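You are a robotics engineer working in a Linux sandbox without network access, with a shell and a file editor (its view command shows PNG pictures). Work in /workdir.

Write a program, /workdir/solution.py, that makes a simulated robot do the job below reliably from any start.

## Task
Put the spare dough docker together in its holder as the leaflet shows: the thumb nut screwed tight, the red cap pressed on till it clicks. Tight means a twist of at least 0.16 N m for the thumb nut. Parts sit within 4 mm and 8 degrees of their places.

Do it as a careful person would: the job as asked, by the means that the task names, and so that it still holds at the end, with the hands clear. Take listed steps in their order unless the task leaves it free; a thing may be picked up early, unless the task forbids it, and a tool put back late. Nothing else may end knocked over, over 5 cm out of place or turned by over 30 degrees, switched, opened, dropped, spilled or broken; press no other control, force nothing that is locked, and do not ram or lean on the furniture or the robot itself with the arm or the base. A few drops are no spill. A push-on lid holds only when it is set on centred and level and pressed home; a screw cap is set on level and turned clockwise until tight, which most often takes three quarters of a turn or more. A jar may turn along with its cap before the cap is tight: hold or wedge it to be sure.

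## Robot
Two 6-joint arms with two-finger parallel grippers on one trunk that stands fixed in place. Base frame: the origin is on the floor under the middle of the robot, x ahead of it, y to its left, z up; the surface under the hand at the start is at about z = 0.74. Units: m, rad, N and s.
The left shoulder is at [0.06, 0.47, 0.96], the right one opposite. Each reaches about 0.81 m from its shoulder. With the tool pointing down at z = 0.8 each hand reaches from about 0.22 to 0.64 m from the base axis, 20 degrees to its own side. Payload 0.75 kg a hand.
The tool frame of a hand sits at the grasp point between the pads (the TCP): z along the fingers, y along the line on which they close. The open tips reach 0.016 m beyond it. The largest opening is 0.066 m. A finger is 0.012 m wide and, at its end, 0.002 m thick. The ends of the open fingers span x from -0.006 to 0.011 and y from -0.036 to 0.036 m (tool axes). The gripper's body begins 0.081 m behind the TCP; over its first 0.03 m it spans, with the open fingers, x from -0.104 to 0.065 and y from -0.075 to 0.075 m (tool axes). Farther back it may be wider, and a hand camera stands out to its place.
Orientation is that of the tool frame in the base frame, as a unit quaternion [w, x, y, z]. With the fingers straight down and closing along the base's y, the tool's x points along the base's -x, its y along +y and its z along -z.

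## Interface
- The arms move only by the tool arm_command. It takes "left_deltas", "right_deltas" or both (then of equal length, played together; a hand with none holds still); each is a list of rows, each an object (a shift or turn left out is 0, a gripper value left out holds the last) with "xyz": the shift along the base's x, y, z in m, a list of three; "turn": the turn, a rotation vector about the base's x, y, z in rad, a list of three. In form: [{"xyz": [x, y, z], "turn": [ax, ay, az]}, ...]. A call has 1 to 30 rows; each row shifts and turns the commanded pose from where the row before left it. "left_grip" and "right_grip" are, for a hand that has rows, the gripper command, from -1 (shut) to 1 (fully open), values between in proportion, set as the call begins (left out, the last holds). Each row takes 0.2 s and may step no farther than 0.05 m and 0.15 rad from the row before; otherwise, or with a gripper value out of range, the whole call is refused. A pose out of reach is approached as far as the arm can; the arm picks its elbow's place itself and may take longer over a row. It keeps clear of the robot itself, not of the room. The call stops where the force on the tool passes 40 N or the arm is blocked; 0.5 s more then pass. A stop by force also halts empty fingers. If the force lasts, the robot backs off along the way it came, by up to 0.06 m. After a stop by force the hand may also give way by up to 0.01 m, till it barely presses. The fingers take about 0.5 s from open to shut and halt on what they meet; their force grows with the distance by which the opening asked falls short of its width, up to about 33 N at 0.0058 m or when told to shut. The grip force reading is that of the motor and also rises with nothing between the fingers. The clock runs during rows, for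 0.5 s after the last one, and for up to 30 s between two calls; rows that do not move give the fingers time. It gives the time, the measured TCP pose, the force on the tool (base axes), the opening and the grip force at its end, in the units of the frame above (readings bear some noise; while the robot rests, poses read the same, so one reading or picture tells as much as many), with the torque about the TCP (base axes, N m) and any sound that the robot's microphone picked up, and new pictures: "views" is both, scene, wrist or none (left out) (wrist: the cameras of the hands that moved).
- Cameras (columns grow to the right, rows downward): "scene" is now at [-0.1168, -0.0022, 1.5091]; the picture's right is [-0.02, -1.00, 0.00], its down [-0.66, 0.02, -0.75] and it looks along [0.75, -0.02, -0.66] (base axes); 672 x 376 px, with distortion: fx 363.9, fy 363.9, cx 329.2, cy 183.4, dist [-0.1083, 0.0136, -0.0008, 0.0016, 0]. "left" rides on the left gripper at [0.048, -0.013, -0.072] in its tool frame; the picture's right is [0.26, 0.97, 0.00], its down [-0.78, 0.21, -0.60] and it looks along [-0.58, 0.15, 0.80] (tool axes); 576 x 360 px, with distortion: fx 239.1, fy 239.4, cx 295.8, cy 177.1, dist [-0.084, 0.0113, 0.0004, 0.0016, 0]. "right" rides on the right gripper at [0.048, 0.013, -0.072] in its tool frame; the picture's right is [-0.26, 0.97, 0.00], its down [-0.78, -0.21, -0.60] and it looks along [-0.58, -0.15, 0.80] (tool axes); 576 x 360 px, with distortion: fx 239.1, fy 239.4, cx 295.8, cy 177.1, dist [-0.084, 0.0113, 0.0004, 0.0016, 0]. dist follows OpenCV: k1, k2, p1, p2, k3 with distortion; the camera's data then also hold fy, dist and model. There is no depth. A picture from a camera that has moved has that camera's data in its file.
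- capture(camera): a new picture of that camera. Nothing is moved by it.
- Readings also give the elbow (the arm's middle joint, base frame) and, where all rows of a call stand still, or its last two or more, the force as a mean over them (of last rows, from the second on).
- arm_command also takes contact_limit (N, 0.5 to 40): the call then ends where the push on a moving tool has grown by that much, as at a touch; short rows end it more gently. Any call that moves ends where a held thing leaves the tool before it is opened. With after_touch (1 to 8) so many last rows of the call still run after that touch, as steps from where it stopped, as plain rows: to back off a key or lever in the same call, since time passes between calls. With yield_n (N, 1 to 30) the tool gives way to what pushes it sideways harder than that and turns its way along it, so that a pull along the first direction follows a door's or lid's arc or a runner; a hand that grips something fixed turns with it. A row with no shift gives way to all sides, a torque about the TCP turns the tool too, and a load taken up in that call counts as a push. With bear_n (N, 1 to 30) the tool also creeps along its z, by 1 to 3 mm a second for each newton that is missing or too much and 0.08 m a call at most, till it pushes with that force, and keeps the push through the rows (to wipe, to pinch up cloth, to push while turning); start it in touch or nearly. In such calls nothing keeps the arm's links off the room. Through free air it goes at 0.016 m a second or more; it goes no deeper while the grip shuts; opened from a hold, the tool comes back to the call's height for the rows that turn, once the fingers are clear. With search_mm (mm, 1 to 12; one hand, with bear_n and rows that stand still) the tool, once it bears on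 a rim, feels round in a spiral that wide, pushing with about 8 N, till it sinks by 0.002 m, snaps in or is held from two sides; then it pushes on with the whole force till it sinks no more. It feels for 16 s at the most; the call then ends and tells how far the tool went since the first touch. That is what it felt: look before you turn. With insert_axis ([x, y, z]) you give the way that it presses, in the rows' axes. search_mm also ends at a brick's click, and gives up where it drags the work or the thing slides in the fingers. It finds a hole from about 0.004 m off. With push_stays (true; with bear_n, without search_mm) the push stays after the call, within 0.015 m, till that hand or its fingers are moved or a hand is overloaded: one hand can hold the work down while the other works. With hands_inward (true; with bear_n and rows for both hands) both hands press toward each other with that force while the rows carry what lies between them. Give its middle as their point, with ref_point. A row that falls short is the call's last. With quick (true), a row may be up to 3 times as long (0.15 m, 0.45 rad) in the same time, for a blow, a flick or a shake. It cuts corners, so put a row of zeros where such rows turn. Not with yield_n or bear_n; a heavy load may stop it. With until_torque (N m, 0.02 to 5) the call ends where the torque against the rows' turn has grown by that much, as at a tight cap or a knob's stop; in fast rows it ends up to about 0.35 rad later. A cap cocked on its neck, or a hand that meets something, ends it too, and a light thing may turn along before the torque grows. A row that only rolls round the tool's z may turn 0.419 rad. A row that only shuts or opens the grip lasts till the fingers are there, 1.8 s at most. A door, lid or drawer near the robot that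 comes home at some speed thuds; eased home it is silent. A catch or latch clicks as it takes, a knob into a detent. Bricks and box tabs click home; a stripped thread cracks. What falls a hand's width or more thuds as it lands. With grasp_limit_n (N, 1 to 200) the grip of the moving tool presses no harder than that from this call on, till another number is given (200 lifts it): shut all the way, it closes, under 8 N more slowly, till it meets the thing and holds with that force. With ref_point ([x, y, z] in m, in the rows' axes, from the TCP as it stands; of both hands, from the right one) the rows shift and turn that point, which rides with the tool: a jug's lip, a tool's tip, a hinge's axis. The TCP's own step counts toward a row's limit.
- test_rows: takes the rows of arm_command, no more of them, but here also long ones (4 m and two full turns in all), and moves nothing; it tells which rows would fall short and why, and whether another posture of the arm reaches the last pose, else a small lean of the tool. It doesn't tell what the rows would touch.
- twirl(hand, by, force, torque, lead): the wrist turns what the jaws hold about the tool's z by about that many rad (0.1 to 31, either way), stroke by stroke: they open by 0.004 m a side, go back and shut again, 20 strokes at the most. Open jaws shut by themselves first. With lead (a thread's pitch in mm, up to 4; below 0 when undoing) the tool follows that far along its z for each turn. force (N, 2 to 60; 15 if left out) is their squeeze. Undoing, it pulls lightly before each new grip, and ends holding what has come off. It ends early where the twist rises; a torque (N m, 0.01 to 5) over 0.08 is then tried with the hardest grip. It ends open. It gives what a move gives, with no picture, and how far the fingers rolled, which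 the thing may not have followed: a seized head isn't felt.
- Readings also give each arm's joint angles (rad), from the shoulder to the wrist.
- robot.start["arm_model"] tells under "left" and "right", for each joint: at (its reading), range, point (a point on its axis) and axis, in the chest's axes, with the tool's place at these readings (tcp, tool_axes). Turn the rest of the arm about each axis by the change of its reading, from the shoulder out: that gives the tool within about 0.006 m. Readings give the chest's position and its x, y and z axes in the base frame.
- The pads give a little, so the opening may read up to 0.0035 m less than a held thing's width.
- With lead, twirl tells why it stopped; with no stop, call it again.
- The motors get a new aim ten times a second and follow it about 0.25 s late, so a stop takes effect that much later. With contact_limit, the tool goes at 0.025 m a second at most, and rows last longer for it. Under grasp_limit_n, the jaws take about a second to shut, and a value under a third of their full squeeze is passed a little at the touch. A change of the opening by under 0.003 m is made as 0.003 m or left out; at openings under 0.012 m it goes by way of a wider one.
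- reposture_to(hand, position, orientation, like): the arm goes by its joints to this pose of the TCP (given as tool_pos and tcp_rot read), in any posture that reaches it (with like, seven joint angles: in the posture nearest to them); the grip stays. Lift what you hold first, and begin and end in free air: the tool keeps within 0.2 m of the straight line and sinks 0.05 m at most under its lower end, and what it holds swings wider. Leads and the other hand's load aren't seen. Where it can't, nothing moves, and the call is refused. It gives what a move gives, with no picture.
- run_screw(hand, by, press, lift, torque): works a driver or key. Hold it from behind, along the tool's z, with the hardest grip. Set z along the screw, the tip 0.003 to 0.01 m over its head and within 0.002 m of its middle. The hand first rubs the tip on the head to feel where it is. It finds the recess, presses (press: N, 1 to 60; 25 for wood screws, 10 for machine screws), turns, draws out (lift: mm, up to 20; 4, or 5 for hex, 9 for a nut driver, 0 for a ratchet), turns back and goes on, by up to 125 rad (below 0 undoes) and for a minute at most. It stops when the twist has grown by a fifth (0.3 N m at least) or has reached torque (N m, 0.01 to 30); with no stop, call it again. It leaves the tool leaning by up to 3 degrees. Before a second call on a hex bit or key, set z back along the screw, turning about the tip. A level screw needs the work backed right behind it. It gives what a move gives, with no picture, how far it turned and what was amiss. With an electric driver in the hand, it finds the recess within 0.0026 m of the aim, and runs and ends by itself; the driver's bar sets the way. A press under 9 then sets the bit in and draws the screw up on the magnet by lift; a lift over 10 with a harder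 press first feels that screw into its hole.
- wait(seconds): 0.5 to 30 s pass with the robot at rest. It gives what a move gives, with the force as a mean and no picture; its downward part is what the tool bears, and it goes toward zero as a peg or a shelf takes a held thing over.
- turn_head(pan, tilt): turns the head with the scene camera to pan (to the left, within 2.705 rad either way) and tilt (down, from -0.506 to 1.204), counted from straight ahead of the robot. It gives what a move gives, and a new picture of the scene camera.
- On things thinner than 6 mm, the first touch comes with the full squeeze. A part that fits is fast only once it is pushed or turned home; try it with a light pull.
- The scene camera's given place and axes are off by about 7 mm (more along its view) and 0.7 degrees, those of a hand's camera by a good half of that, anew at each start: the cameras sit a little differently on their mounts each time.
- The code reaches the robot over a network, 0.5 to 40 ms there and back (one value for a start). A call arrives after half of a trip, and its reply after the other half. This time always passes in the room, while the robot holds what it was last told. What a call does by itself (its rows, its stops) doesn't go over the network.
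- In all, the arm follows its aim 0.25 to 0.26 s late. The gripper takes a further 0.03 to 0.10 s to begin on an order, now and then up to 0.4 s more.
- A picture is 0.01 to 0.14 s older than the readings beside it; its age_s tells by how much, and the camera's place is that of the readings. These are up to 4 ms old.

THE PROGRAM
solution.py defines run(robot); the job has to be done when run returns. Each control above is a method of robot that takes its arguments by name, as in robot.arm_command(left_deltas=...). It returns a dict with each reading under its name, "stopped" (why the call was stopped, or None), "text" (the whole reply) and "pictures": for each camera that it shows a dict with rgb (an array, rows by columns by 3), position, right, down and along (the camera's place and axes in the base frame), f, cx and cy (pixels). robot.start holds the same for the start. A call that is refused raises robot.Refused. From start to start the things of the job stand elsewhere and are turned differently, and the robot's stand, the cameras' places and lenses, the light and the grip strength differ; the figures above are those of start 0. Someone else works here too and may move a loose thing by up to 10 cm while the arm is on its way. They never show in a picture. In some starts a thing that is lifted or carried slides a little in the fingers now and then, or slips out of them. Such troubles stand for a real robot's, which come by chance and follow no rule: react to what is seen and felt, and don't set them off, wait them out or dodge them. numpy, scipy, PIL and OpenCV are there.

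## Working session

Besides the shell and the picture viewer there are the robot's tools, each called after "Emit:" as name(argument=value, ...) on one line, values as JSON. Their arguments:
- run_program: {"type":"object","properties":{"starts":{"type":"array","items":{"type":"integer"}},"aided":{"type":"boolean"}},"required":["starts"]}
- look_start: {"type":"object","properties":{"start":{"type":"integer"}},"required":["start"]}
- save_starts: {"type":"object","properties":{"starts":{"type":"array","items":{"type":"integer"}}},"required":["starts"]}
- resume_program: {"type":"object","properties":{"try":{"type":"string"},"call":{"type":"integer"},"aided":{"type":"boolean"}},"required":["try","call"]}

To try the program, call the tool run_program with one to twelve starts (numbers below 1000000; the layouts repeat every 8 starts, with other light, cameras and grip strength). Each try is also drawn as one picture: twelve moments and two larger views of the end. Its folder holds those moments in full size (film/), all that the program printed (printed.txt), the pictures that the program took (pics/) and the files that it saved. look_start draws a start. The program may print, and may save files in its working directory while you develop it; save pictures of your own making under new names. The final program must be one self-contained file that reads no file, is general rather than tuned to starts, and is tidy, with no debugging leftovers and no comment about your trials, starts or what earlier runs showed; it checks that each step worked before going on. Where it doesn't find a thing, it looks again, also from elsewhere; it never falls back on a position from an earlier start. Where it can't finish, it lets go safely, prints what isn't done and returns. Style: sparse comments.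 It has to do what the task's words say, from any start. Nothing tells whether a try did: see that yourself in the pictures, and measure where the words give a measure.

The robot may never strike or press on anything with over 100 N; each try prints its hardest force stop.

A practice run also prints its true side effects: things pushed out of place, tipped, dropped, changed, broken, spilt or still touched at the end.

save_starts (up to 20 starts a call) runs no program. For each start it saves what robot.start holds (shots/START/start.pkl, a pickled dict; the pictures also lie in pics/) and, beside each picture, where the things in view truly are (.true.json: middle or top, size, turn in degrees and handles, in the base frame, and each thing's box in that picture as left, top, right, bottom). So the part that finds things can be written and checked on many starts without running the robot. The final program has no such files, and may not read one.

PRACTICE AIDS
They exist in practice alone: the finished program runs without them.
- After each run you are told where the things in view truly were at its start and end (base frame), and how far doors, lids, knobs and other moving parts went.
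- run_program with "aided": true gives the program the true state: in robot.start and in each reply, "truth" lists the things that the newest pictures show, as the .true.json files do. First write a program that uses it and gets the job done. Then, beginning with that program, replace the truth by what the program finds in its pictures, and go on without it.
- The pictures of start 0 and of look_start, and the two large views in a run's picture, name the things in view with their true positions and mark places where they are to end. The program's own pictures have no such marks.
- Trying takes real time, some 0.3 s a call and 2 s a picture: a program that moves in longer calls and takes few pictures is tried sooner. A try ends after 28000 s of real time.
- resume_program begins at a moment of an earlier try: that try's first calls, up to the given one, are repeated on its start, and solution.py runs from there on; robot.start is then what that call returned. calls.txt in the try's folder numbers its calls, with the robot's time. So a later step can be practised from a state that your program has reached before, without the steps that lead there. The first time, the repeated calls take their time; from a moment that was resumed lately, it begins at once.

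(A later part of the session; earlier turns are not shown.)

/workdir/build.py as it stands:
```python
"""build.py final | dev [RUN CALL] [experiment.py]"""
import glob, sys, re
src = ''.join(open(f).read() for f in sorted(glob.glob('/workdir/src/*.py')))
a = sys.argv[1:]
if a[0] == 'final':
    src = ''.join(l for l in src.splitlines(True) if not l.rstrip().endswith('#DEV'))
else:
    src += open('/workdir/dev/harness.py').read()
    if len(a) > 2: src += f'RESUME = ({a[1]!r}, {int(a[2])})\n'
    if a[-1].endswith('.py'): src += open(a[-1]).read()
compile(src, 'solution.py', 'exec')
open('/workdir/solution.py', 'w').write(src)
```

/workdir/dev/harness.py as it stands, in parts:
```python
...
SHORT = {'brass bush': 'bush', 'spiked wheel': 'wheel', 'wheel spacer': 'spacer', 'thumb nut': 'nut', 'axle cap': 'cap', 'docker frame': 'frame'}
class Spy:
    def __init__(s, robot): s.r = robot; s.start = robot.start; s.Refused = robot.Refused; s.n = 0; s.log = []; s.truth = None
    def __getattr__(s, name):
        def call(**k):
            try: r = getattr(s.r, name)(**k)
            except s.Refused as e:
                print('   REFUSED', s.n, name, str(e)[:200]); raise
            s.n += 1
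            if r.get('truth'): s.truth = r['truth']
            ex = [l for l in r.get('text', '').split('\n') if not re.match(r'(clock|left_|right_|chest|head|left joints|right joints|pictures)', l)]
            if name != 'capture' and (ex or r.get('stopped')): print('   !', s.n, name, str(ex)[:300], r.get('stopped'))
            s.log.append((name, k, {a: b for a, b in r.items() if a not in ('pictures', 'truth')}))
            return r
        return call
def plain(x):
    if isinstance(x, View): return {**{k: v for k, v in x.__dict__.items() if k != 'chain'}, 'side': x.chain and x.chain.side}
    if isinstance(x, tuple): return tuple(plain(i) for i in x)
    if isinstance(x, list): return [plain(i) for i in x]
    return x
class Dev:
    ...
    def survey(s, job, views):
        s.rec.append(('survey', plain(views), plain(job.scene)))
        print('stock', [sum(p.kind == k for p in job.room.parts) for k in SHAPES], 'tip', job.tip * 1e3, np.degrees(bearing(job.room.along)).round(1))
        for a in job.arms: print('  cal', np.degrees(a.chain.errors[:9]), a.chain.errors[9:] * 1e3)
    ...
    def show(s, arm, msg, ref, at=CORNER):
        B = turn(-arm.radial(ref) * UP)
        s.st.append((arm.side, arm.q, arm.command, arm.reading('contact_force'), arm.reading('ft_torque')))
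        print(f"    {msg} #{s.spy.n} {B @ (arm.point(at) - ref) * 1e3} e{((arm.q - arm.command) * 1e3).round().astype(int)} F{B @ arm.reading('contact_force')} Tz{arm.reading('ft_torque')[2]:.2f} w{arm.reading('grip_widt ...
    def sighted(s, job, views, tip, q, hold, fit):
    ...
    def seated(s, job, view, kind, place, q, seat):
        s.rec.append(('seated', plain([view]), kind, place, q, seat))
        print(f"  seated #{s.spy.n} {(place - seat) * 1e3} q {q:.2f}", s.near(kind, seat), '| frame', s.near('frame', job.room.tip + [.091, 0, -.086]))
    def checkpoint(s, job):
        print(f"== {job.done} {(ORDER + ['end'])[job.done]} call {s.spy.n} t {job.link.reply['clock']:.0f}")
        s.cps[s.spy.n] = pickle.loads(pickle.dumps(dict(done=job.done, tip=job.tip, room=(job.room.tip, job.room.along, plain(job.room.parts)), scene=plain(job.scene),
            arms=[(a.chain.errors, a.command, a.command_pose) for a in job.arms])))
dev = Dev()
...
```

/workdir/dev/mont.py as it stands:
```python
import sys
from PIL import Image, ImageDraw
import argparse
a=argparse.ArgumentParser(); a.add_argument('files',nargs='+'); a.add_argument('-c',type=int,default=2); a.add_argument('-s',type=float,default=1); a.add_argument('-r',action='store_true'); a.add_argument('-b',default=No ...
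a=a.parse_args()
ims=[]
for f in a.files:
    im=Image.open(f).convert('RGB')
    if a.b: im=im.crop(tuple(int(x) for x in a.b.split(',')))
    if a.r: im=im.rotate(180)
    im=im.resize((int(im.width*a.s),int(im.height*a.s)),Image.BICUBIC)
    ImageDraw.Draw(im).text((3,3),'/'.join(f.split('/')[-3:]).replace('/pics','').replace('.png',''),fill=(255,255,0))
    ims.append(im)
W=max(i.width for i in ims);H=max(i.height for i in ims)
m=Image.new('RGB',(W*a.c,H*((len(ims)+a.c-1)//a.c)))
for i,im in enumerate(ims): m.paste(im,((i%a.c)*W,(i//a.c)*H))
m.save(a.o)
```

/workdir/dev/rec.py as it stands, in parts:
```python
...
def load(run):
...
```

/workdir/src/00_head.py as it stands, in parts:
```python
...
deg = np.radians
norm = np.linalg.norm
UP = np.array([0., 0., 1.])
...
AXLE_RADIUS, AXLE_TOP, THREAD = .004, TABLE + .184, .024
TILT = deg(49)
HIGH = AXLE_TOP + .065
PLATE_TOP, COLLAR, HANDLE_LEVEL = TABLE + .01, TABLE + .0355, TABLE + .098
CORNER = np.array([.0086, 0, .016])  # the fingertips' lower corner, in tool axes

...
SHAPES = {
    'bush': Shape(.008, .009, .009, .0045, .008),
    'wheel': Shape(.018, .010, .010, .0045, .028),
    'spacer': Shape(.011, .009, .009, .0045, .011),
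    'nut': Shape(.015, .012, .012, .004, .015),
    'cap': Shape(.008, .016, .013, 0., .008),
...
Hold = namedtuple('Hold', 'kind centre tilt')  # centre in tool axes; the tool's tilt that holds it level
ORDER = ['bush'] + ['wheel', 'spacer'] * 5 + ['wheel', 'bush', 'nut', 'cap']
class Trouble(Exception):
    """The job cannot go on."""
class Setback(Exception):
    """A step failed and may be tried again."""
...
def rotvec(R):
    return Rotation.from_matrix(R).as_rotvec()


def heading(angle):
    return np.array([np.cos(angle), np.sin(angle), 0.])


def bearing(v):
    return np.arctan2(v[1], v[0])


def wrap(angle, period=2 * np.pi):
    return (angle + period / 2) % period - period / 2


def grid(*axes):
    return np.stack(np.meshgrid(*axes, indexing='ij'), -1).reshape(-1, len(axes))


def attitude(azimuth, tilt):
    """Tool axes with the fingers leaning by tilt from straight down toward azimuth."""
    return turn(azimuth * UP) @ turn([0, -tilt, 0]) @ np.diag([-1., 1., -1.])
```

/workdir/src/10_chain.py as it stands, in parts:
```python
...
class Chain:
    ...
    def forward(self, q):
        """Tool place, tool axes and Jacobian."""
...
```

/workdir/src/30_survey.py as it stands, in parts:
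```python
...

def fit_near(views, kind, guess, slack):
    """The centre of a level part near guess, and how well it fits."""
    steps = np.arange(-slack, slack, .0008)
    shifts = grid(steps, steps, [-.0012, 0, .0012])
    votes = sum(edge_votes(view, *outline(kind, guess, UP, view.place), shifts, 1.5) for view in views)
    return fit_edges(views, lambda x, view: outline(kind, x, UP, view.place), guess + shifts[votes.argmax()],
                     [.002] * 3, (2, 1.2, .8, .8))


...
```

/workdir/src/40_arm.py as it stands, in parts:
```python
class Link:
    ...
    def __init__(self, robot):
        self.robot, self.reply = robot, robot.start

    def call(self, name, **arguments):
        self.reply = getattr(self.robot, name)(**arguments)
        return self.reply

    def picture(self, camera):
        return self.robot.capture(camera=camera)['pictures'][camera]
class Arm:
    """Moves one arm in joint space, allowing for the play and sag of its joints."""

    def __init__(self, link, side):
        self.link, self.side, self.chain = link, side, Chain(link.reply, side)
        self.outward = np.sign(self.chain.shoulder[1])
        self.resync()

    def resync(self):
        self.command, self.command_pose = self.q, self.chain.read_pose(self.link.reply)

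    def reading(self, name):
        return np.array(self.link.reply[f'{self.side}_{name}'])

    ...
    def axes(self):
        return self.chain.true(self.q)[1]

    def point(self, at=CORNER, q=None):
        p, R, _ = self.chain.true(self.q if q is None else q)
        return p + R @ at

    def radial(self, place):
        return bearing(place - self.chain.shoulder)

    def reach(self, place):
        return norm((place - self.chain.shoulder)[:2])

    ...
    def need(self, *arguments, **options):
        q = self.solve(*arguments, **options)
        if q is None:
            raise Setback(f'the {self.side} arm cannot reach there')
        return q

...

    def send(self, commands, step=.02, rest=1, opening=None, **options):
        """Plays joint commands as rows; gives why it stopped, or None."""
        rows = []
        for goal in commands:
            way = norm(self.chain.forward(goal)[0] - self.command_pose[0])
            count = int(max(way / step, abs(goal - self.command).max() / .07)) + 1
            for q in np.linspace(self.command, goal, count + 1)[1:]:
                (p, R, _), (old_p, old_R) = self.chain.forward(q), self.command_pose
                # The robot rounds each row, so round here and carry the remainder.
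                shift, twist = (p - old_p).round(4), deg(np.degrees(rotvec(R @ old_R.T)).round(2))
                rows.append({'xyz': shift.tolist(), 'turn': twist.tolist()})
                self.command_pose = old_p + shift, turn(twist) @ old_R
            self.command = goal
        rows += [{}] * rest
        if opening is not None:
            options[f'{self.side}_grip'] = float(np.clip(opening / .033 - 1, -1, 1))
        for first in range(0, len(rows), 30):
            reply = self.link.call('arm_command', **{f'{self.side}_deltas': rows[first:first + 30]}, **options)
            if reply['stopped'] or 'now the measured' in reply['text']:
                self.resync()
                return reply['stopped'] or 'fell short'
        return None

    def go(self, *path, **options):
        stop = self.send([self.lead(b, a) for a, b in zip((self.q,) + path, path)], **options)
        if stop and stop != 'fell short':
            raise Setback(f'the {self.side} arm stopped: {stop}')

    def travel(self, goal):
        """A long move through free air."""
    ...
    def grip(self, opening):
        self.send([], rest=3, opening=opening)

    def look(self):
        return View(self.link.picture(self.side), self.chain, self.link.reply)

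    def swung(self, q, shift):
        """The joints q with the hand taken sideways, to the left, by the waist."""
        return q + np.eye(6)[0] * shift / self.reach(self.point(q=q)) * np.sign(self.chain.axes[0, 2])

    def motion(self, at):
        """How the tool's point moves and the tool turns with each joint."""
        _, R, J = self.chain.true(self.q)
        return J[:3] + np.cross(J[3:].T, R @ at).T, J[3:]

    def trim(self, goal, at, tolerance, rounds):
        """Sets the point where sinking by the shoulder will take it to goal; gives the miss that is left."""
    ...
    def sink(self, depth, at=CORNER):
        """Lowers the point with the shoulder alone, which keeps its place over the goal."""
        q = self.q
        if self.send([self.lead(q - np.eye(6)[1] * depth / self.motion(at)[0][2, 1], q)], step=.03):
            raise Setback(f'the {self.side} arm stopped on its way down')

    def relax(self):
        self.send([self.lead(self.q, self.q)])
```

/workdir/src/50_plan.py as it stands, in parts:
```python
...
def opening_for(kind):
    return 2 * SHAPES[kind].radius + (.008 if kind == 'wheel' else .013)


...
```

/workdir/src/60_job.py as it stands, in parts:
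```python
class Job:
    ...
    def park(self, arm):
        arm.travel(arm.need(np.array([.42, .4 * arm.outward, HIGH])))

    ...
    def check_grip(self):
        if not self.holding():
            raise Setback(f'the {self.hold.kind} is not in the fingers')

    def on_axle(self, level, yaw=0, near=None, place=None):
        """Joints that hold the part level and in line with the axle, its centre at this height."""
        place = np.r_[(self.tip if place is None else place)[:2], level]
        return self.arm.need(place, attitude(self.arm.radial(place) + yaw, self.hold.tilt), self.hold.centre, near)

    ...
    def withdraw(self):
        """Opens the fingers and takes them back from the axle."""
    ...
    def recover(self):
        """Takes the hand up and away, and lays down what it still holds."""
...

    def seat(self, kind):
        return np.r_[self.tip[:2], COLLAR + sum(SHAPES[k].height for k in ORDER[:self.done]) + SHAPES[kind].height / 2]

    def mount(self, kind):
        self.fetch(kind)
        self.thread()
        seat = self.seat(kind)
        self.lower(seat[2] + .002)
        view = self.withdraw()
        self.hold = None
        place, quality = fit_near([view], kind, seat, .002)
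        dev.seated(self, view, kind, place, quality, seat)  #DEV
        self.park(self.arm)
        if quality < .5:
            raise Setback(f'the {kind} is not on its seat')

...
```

```bash
cd /workdir
python3 - <<'EOF'
import re
p='src/00_head.py'; s=open(p).read()
s=s.replace("CORNER = np","PITCH, NUT_RESTS, NUT_SEAT, CAP_SEAT = .00125, AXLE_TOP - .0105, AXLE_TOP - .018, AXLE_TOP - .0005\nCORNER = np")
open(p,'w').write(s)

p='src/40_arm.py'; s=open(p).read()
s=s.replace("self.robot, self.reply = robot, robot.start\n","self.robot, self.reply, self.sounds = robot, robot.start, []\n")
s=s.replace("""        return self.reply

    def picture""","""        self.sounds.append(str(self.reply.get('heard', '')))
        return self.reply

    def picture""")
s=s.replace('''sag of its joints."""
''','''sag of its joints."""
    STIFFNESS = np.array([200, 300, 200, 60, 100, 30])
''')
s=s.replace("def send(self, commands, step=.02, rest=1, opening=None, **options):","def send(self, commands, step=.02, pace=.07, wait=0, opening=None):")
s=s.replace("""        rows = []
        for goal in commands:
            way = norm(self.chain.forward(goal)[0] - self.command_pose[0])
            count = int(max(way / step, abs(goal - self.command).max() / .07)) + 1
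""","""        rows, options = [{}] * wait, {}
        for goal in commands:
            p, R, _ = self.chain.forward(goal)
            way, angle = norm(p - self.command_pose[0]), norm(rotvec(R @ self.command_pose[1].T))
            count = int(max(way / step, angle / .14, abs(goal - self.command).max() / pace)) + 1
""")
s=s.replace("rows += [{}] * rest","rows.append({})").replace("self.send([], rest=3, opening=opening)","self.send([], wait=2, opening=opening)")
s=s.replace("""    def relax(self):""","""    def bear(self, force, at):
        \"\"\"Changes the command so that the point presses straight down with this force.\"\"\"
        lacking = self.reading('contact_force') - force * UP
        return self.send([self.command + lacking @ self.motion(at)[0] / self.STIFFNESS], step=.006)

    def twist(self, at):
        \"\"\"The torque on the tool about the upright through its point.\"\"\"
        return (self.reading('ft_torque') - np.cross(self.axes @ at, self.reading('contact_force')))[2]

    def relax(self):""")
open(p,'w').write(s)

p='src/60_job.py'; s=open(p).read()
def swap(name, new):
    global s
    m=re.search(r'    def %s\(.*?(?=\n    def |\Z)'%name, s, re.S); assert m, name
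    s=s[:m.start()]+new.strip('\n')+'\n'+s[m.end():]
swap('seat','''
    def seat(self, kind):
        """Where the next part comes to rest on the axle."""
        stacked = COLLAR + .99 * sum(SHAPES[k].height for k in ORDER[:self.done]) + SHAPES[kind].height / 2
        return np.r_[self.tip[:2], {'nut': NUT_RESTS, 'cap': CAP_SEAT}.get(kind, stacked)]
''')
swap('work','''
    def swing(self, level, yaw, **options):
        """Takes the hand round the axle to this yaw."""
        arm, path = self.arm, [self.arm.q]
        start = wrap(bearing(arm.axes[:, 2]) - arm.radial(self.tip))
        for angle in np.linspace(start, yaw, int(abs(yaw - start) / .13) + 2)[1:]:
            path.append(self.on_axle(level, angle, path[-1]))
        arm.go(*path[1:], pace=.4, **options)
        dev.show(arm, f'swing {np.degrees(yaw):.0f} twist {arm.twist(self.hold.centre):.2f}', np.r_[self.tip[:2], level], self.hold.centre)  #DEV

    def approach(self, kind, level):
        """Brings the nearer hand before a part on the axle and measures where the part is."""
        self.arm = arm = min(self.arms, key=lambda arm: arm.reach(self.tip))
        guess, back = np.r_[self.tip[:2], level], -heading(arm.radial(self.tip))
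        arm.grip(opening_for(kind))
        arm.travel(arm.need(np.r_[(guess + .05 * back)[:2], HIGH]))
        q, views = arm.need(guess + .02 * back + .035 * UP), []
        for shift in (.025, -.025):
            arm.go(arm.swung(q, shift * arm.outward))
            views.append(arm.look())
        place, quality = fit_near(views, kind, guess, .005, .008)
        dev.seated(self, views, kind, place, quality, guess)  #DEV
        if quality < .4:
            raise Setback(f'the {kind} is not on the axle')
        self.tip = np.r_[place[:2], self.tip[2]]
        return place

    def tighten(self):
        level = self.approach('nut', (NUT_RESTS + NUT_SEAT) / 2)[2]
        arm, stroke, squeeze = self.arm, deg(55), .004
        self.hold = Hold('nut', CORNER + np.array([-.001, 0, .006]) @ attitude(0, TILT), TILT)
        arm.go(self.on_axle(level + .02), self.on_axle(level))
        twists = []
        for count in range(30):
            self.swing(level, stroke, opening=opening_for('nut'), wait=1)
            self.swing(level - .005, 0, opening=2 * SHAPES['nut'].radius - squeeze, wait=2)
            self.check_grip()
            twists.append(arm.twist(self.hold.centre))
            if count > 3 and min(twists[-2:]) - np.median(twists[:4]) > .18:
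                break
            self.swing(level - .005, -stroke)
            level = max(NUT_SEAT, level - PITCH * stroke / np.pi)
        views = [self.withdraw()]
        place, quality = fit_near(views, 'nut', np.r_[self.tip[:2], NUT_SEAT], .002)
        dev.seated(self, views, 'nut', place, quality, np.r_[self.tip[:2], NUT_SEAT])  #DEV
        self.hold = None
        self.park(arm)

    def clicked(self):
        return any('snap' in sound or 'click' in sound for sound in self.link.sounds)

    def press(self):
        """Presses the cap home with the flat underside of the shut fingers."""
        top = self.approach('cap', CAP_SEAT) + UP * SHAPES['cap'].height / 2
        arm, tilt = self.arm, deg(78.7)
        R, at = attitude(arm.radial(top), tilt), CORNER + [-.014, 0, 0] @ attitude(0, tilt)
        arm.grip(0)
        arm.travel(arm.need(np.r_[top[:2], HIGH], R, at))
        arm.go(arm.need(top + .008 * UP, R, at, arm.q))
        arm.trim(top, at, .001, 5)
        dev.show(arm, 'over', top, at); arm.look()  #DEV
        arm.sink(arm.point(at)[2] - top[2] + .003, at)
        for force in range(6, 40, 4):
            dev.show(arm, f'press {force}', top, at)  #DEV
            if self.clicked() or norm(arm.point(at) - top) > .01 or arm.bear(force, at):
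                break
        dev.show(arm, 'pressed', top, at); arm.look()  #DEV
        arm.relax()
        arm.go(arm.need(top + .04 * UP, R, at, arm.q))
        self.park(arm)
        if not self.clicked():
            raise Setback('the cap did not click')

    def persist(self, step, *arguments):
        for _ in range(4):
            dev.checkpoint(self)  #DEV
            try:
                return step(*arguments)
            except Setback as setback:
                reason = setback
                print('SETBACK', setback)  #DEV
                self.recover()
        raise Trouble(reason)

    def work(self):
        if self.room is None:  #DEV
            self.survey()
        for kind in ORDER[self.done:]:
            self.persist(self.mount, kind)
            if kind == 'nut':
                self.persist(self.tighten)
            if kind == 'cap':
                self.persist(self.press)
            self.done += 1
        dev.checkpoint(self)  #DEV
''')
s=s.replace("dev.seated(self, view, kind","dev.seated(self, [view], kind")
open(p,'w').write(s)
p='src/30_survey.py'; s=open(p).read()
s=s.replace("def fit_near(views, kind, guess, slack):","def fit_near(views, kind, guess, slack, rise=.0012):").replace("shifts = grid(steps, steps, [-.0012, 0, .0012])","shifts = grid(steps, steps, np.arange(-rise, rise + 1e-4, .0012))")
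open(p,'w').write(s)
p='dev/harness.py'; s=open(p).read()
s=s.replace("plain([view])","plain(view)")
s=s.replace("            s.n += 1\n","            s.n += 1; r['real'] = time.time()\n")
s=s.replace("#{s.spy.n} {B @ (arm","#{s.spy.n} r{time.time() - T0:.0f} {B @ (arm").replace("class Spy:","T0 = time.time()\nclass Spy:").replace("t {job.link.reply['clock']:.0f}\")","t {job.link.reply['clock']:.0f} real {time.time() - T0:.0f}\")")
open(p,'w').write(s)
EOF
python3 - <<'EOF'
import pickle
D=pickle.load(open('/workdir/runs/012_start8/log.pkl','rb'))
for e in D:
    r=e[-1] if isinstance(e,(tuple,list)) else e
    if isinstance(r,dict) and 'heard' in r and r['heard']: print(repr(r['heard']))
print([k for k in r])
EOF
python3 build.py dev 016_start8 476
```

```text
'snap'
'snap'
['truth', 'stopped', 'text', 'clock', 'left_tool_pos', 'left_tcp_rot', 'left_contact_force', 'left_mean force', 'left_ft_torque', 'left_grip_width', 'left_grip_force', 'left_joint angles', 'left_elbow', 'right_tool_pos', 'right_tcp_rot', 'right_contact_force', 'right_mean force', 'right_ft_torque', 'right_grip_width', 'right_grip_force', 'right_joint angles', 'right_elbow', "right joints allow a turn about the tool's z of", 'chest position', 'chest axes', 'head pan, tilt', 'pictures', 'taken']
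```

Emit:
resume_program(try="016_start8", call=476, aided=true)

```text
start 8: the program ran to its end; ended at 919 s after 174 calls; force stops 0; side effects: none; picture: runs/018_start8/film.png
truly, at the start (base frame, m): brass bush middle [0.665, -0.129, 0.744], turned -69.0 degrees; spiked wheel middle [0.421, 0.05, 0.745], turned -72.0 degrees; wheel spacer middle [0.48, -0.126, 0.744], turned -65.0 degrees; spiked wheel middle [0.421, 0.158, 0.745], turned -59.0 degrees; wheel spacer middle [0.548, -0.141, 0.744], turned -106.0 degrees; spiked wheel middle [0.475, 0.254, 0.745], turned -92.0 degrees; wheel spacer middle [0.518, -0.361, 0.744], turned -82.0 degrees; spiked wheel middle [0.525, 0.021, 0.745], turned -48.0 degrees; wheel spacer middle [0.535, -0.207, 0.744], turned -79.0 degrees; spiked wheel middle [0.563, 0.134, 0.745], turned -75.0 degrees; wheel spacer middle [0.59, -0.275, 0.744], turned -83.0 degrees; spiked wheel middle [0.6, 0.237, 0.745], turned -36.0 degrees; brass bush middle [0.607, -0.228, 0.744], turned -76.0 degrees; thumb nut middle [0.356, -0.3, 0.746], turned -129.0 degrees; axle cap middle [0.547, -0.299, 0.748], turned -114.0 degrees; docker frame middle [0.626, -0.07, 0.838], turned -90.0 degrees
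truly, at the end (base frame, m): brass bush middle [0.535, -0.07, 0.893], turned -82.0 degrees; spiked wheel middle [0.535, -0.07, 0.809], turned -65.0 degrees; wheel spacer middle [0.535, -0.07, 0.799], turned -68.0 degrees; spiked wheel middle [0.535, -0.07, 0.79], turned -66.0 degrees; wheel spacer middle [0.535, -0.069, 0.874], turned -116.0 degrees; spiked wheel middle [0.535, -0.07, 0.827], turned -126.0 degrees; wheel spacer middle [0.535, -0.069, 0.856], turned -62.0 degrees; spiked wheel middle [0.535, -0.07, 0.865], turned -64.0 degrees; wheel spacer middle [0.535, -0.07, 0.818], turned -70.0 degrees; spiked wheel middle [0.535, -0.069, 0.884], turned -86.0 degrees; wheel spacer middle [0.535, -0.07, 0.837], turned -66.0 degrees; spiked wheel middle [0.535, -0.07, 0.846], turned -66.0 degrees; thumb nut middle [0.535, -0.07, 0.906], turned -120.0 degrees; axle cap middle [0.535, -0.07, 0.923], turned -95.0 degrees; docker frame middle [0.625, -0.07, 0.838], turned -90.0 degrees
                                                                                                                                                                                                                                                                                                                                                                                                                                                                                                                                                                                                                                                                                                                                                                                                                                                                                                                                                                                                                                                                                                                                                                                                                                                                                                                                                                                                                                                   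                                                                                                                                                                                                                                                                                                                                                                                                                                                                                                                                                                                                                                                                                                                                                                                                                                                                                                                                                                                                                                                                                                                
calls 650 clock 919.2 real 2445
```

```bash
cd /workdir && cp -r src bak/src_$(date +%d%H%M); grep -v '^ *$' runs/018_start8/printed.txt | sed -E 's/  +/ /g; s/ e\[[^]]*\]//' | cut -c1-150 | awk '!/swing 55/ || NR<22' | awk '!/swing -55/ || NR<22'
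```

```text
== 13 nut call 476 t 550 real 754
 lying #483 right [ 359.7 -299.1 746. ] d[-0. 0.1 0. ] ph 0.0 q 0.71 yaw -0 clr 4 T[-3.7 -0.9 -0. ] yaw -129.0 tilt 0
 sink #486 r761 [-0. 0. 0.1] F[-2. 0.8 3.1] Tz0.02 w42.8
 shut (trim [0.4 0.4]) #488 r763 [ 0.5 -0.2 -0.2] F[-1. -0.2 0.5] Tz-0.02 w28.5
 sight #495 tip [539.4 -68.6 923.8] d[-0.3 -1.7 0.2] q 0.73 hold [ 5.1 -0.1 12.4] 45.7 d[ 0.4 -0.1 -0.1] 0.2 q 0.78 T[-3.5 -1. 0. ] yaw -116.0 tilt 0
 above (trim [ 0.4 -0.3]) #504 r782 [-0.1 0.3 5.7] F[3.6 0.9 0. ] Tz0.03 w28.5
 enter #505 r787 [-1.5 -0.4 -5.5] F[-1.9 -0.4 1.4] Tz-0.01 w28.5
 lower #506 r801 [-1.7 -0.9 -2.4] F[ 0.2 -0.1 2.2] Tz-0.01 w28.5
 seated #511 [-0.7 -1.5 -0.5] q 0.92 T[-4.4 -2.4 -0.5] yaw -120.0 tilt 0 | frame T[-5.5 -1.3 0. ] yaw -90.0 tilt 0
== 13 nut call 512 t 588 real 809
 seated #518 [-0.8 -1.6 3.4] q 0.85 T[-4.4 -2.4 3.3] yaw -120.0 tilt 0 | frame T[-5.5 -1.3 0. ] yaw -90.0 tilt 0
 swing 55 twist -0.17 #520 r817 [-1.5 -0.3 -3.4] F[-6.5 1.5 0.4] Tz-0.14 w43.5
 swing 0 twist -0.01 #521 r851 [-0.7 0.1 1.2] F[ 5.9 0.4 -1. ] Tz-0.01 w29.0
 swing -55 twist 0.14 #522 r882 [1.4 2. 0.9] F[-7. -1.2 3.6] Tz0.11 w29.0
 swing 55 twist -0.17 #523 r894 [-0.5 -0.9 -3.4] F[-6.6 2.1 0.4] Tz-0.13 w43.0
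 swing 0 twist -0.01 #524 r937 [-1.6 1.5 0.9] F[ 5.2 -0.3 -1. ] Tz-0.01 w29.0
 swing -55 twist 0.22 #525 r971 [0.6 4.8 0.6] F[-6.7 -1.3 0.5] Tz0.19 w28.8
 swing 55 twist -0.15 #526 r983 [-0.7 -0.6 -2.8] F[-5.6 1.8 0.3] Tz-0.12 w42.8
 swing 0 twist -0.00 #527 r1023 [-1.3 1.5 1.9] F[ 4.4 0.4 -2.1] Tz0.00 w28.5
 swing -55 twist 0.15 #528 r1057 [1. 5.1 1.4] F[-6.2 -0.7 2.6] Tz0.12 w28.5
 swing 55 twist -0.13 #529 r1068 [-0.8 -1.4 -3. ] F[-5.7 2.3 0.1] Tz-0.10 w42.6
 swing 0 twist -0.01 #530 r1106 [-1.6 2.4 1.3] F[0. 0.6 0.2] Tz-0.01 w29.2
 swing 0 twist -0.03 #533 r1198 [-2. 2.3 2. ] F[ 3.6 -0.8 -0.8] Tz-0.03 w28.5
 swing 0 twist 0.03 #536 r1288 [-0.9 2.2 2.1] F[ 2.2 -0.2 -0.6] Tz0.03 w29.0
 swing 0 twist 0.06 #539 r1375 [-0.8 2.2 0.5] F[ 1.4 0.9 -0.1] Tz0.06 w29.0
 swing 0 twist 0.04 #542 r1463 [-1.5 1.5 1.5] F[ 4.2 -0.1 -2.1] Tz0.04 w28.5
 swing 0 twist 0.00 #545 r1554 [-1.6 2.2 2.4] F[ 3.7 -0.2 0.3] Tz0.00 w29.2
 swing 0 twist 0.01 #548 r1647 [-2.1 2.3 1.7] F[ 0.9 -0.3 -0.9] Tz0.01 w28.8
 swing 0 twist 0.01 #551 r1744 [-1.1 2.2 1.6] F[3.5 0.2 0.4] Tz0.01 w29.0
 swing 0 twist -0.02 #554 r1840 [-1.3 2.3 1.8] F[1.6 0.1 0.3] Tz-0.02 w29.0
 swing 0 twist 0.02 #557 r1928 [-1.8 2. 1.4] F[ 5.1 -0.6 -1.8] Tz0.02 w28.5
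 swing 0 twist -0.01 #560 r2021 [-1. 1.4 2. ] F[ 5.3 -0.1 -0.7] Tz-0.01 w29.2
 swing 0 twist -0.03 #563 r2114 [-1.6 2. 1.1] F[4.2 0.9 0.2] Tz-0.03 w28.8
 swing 0 twist 0.01 #566 r2210 [-1.2 2.3 1.5] F[ 2.4 0.4 -1.2] Tz0.01 w29.0
 swing 0 twist -0.03 #569 r2320 [-1. 1.3 1.8] F[ 2.3 0.8 -2.2] Tz-0.03 w29.2
 swing 0 twist 0.04 #572 r2418 [-0.8 1.6 1.4] F[ 6. -0. -1.3] Tz0.04 w28.5
 swing 0 twist 0.00 #575 r2506 [-1. 1.9 2.5] F[ 4. 1. -0.9] Tz0.01 w29.2
 swing 0 twist 0.04 #578 r2600 [-0.5 2.1 2.4] F[ 3.7 0. -0.5] Tz0.04 w28.8
 swing 0 twist 0.18 #581 r2716 [0.4 2.1 2.2] F[ 5.3 -0.2 -1.1] Tz0.18 w28.8
 swing 0 twist 0.10 #584 r2796 [-2.2 2. 0.8] F[0.8 0.2 0.7] Tz0.10 w28.5
 swing 0 twist 0.15 #587 r2885 [-0.6 1.7 1.6] F[ 5.5 -0.1 -0.7] Tz0.15 w28.8
 swing 0 twist 0.19 #590 r2969 [-1.8 2. 0.7] F[ 7.3 -1. -2. ] Tz0.18 w28.8
 swing 0 twist 0.23 #593 r3044 [-0.8 2.4 1.4] F[ 6.3 0.3 -3.3] Tz0.23 w28.8
 seated #598 [ 0.2 3.4 -0.5] q 0.94 T[-3.6 2.2 0. ] yaw -121.0 tilt 1 | frame T[-5.5 -1.3 0. ] yaw -91.0 tilt 1
== 14 cap call 599 t 868 real 3054
 lying #606 right [ 551.8 -297.5 747.2] d[ 0.4 0.6 -0.8] ph 0.0 q 0.83 yaw -0 clr 4 T[-4.8 -1.5 0.8] yaw -114.0 tilt 0
 sink #611 r3065 [0.6 0.1 2.1] F[2. 0.6 0.4] Tz-0.02 w28.8
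 sink #612 r3065 [-0.1 -0.2 0.9] F[1.4 0. 1.5] Tz0.03 w28.8
 shut (trim [-0.5 -0.1]) #614 r3067 [-0.6 0.1 0.6] F[1. 0.2 0.2] Tz-0.05 w14.5
 sight #621 tip [538.4 -67.2 923.7] d[ 1.8 2.5 -0.1] q 0.60 hold [ 3.1 -0.1 11.5] 46.4 d[-0.1 -0.1 0.8] -0.5 q 0.98 T[-4.3 -2. -0.4] yaw -92.0 tilt 1
 above (trim [-0.1 -0.5]) #622 r3078 [0.3 0.5 7.4] F[-4.8 -0.6 0.6] Tz0.00 w14.5
 enter #623 r3083 [-1.3 -0.6 -7.2] F[-1. -0.3 0.6] Tz-0.01 w14.5
 seated #628 [ 1.8 -1.1 0. ] q 0.98 T[-3.4 -2.8 0.5] yaw -95.0 tilt 0 | frame T[-5.5 -2.3 0. ] yaw -91.0 tilt 0
== 14 cap call 629 t 898 real 3097
 seated #635 [ 1.2 -1.7 0. ] q 0.93 T[-3.4 -2.8 0.5] yaw -95.0 tilt 0 | frame T[-5.5 -2.3 0. ] yaw -91.0 tilt 0
 over #641 r3108 [ 0.3 0.9 22.3] F[ 0.9 -0.2 0.3] Tz-0.03 w0.0
 press 6 #643 r3113 [0.3 1.2 0.3] F[-3.7 0.1 7.1] Tz0.03 w0.0
 press 10 #644 r3124 [0.3 1.3 0.4] F[-1.9 -0.1 5.1] Tz0.02 w0.0
 press 14 #645 r3144 [0.3 1.6 0.1] F[ 0.1 -0.1 10. ] Tz-0.03 w0.0
 ! 646 arm_command ['heard: snap'] None
 press 18 #646 r3163 [ 0.2 1.8 -0.8] F[ 0.8 0.5 14.9] Tz-0.02 w0.0
 pressed #646 r3163 [ 0.2 1.8 -0.8] F[ 0.8 0.5 14.9] Tz-0.02 w0.0
== 15 end call 650 t 919 real 3199
calls 650 clock 919.2 real 2445
```

```bash
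cd /workdir && ls runs/018_start8/pics/*right.png | tail -2; python3 dev/mont.py -r -c 2 $(ls runs/018_start8/pics/*right.png | tail -2)
```

```text
runs/018_start8/pics/699_right.png
runs/018_start8/pics/705_right.png
```

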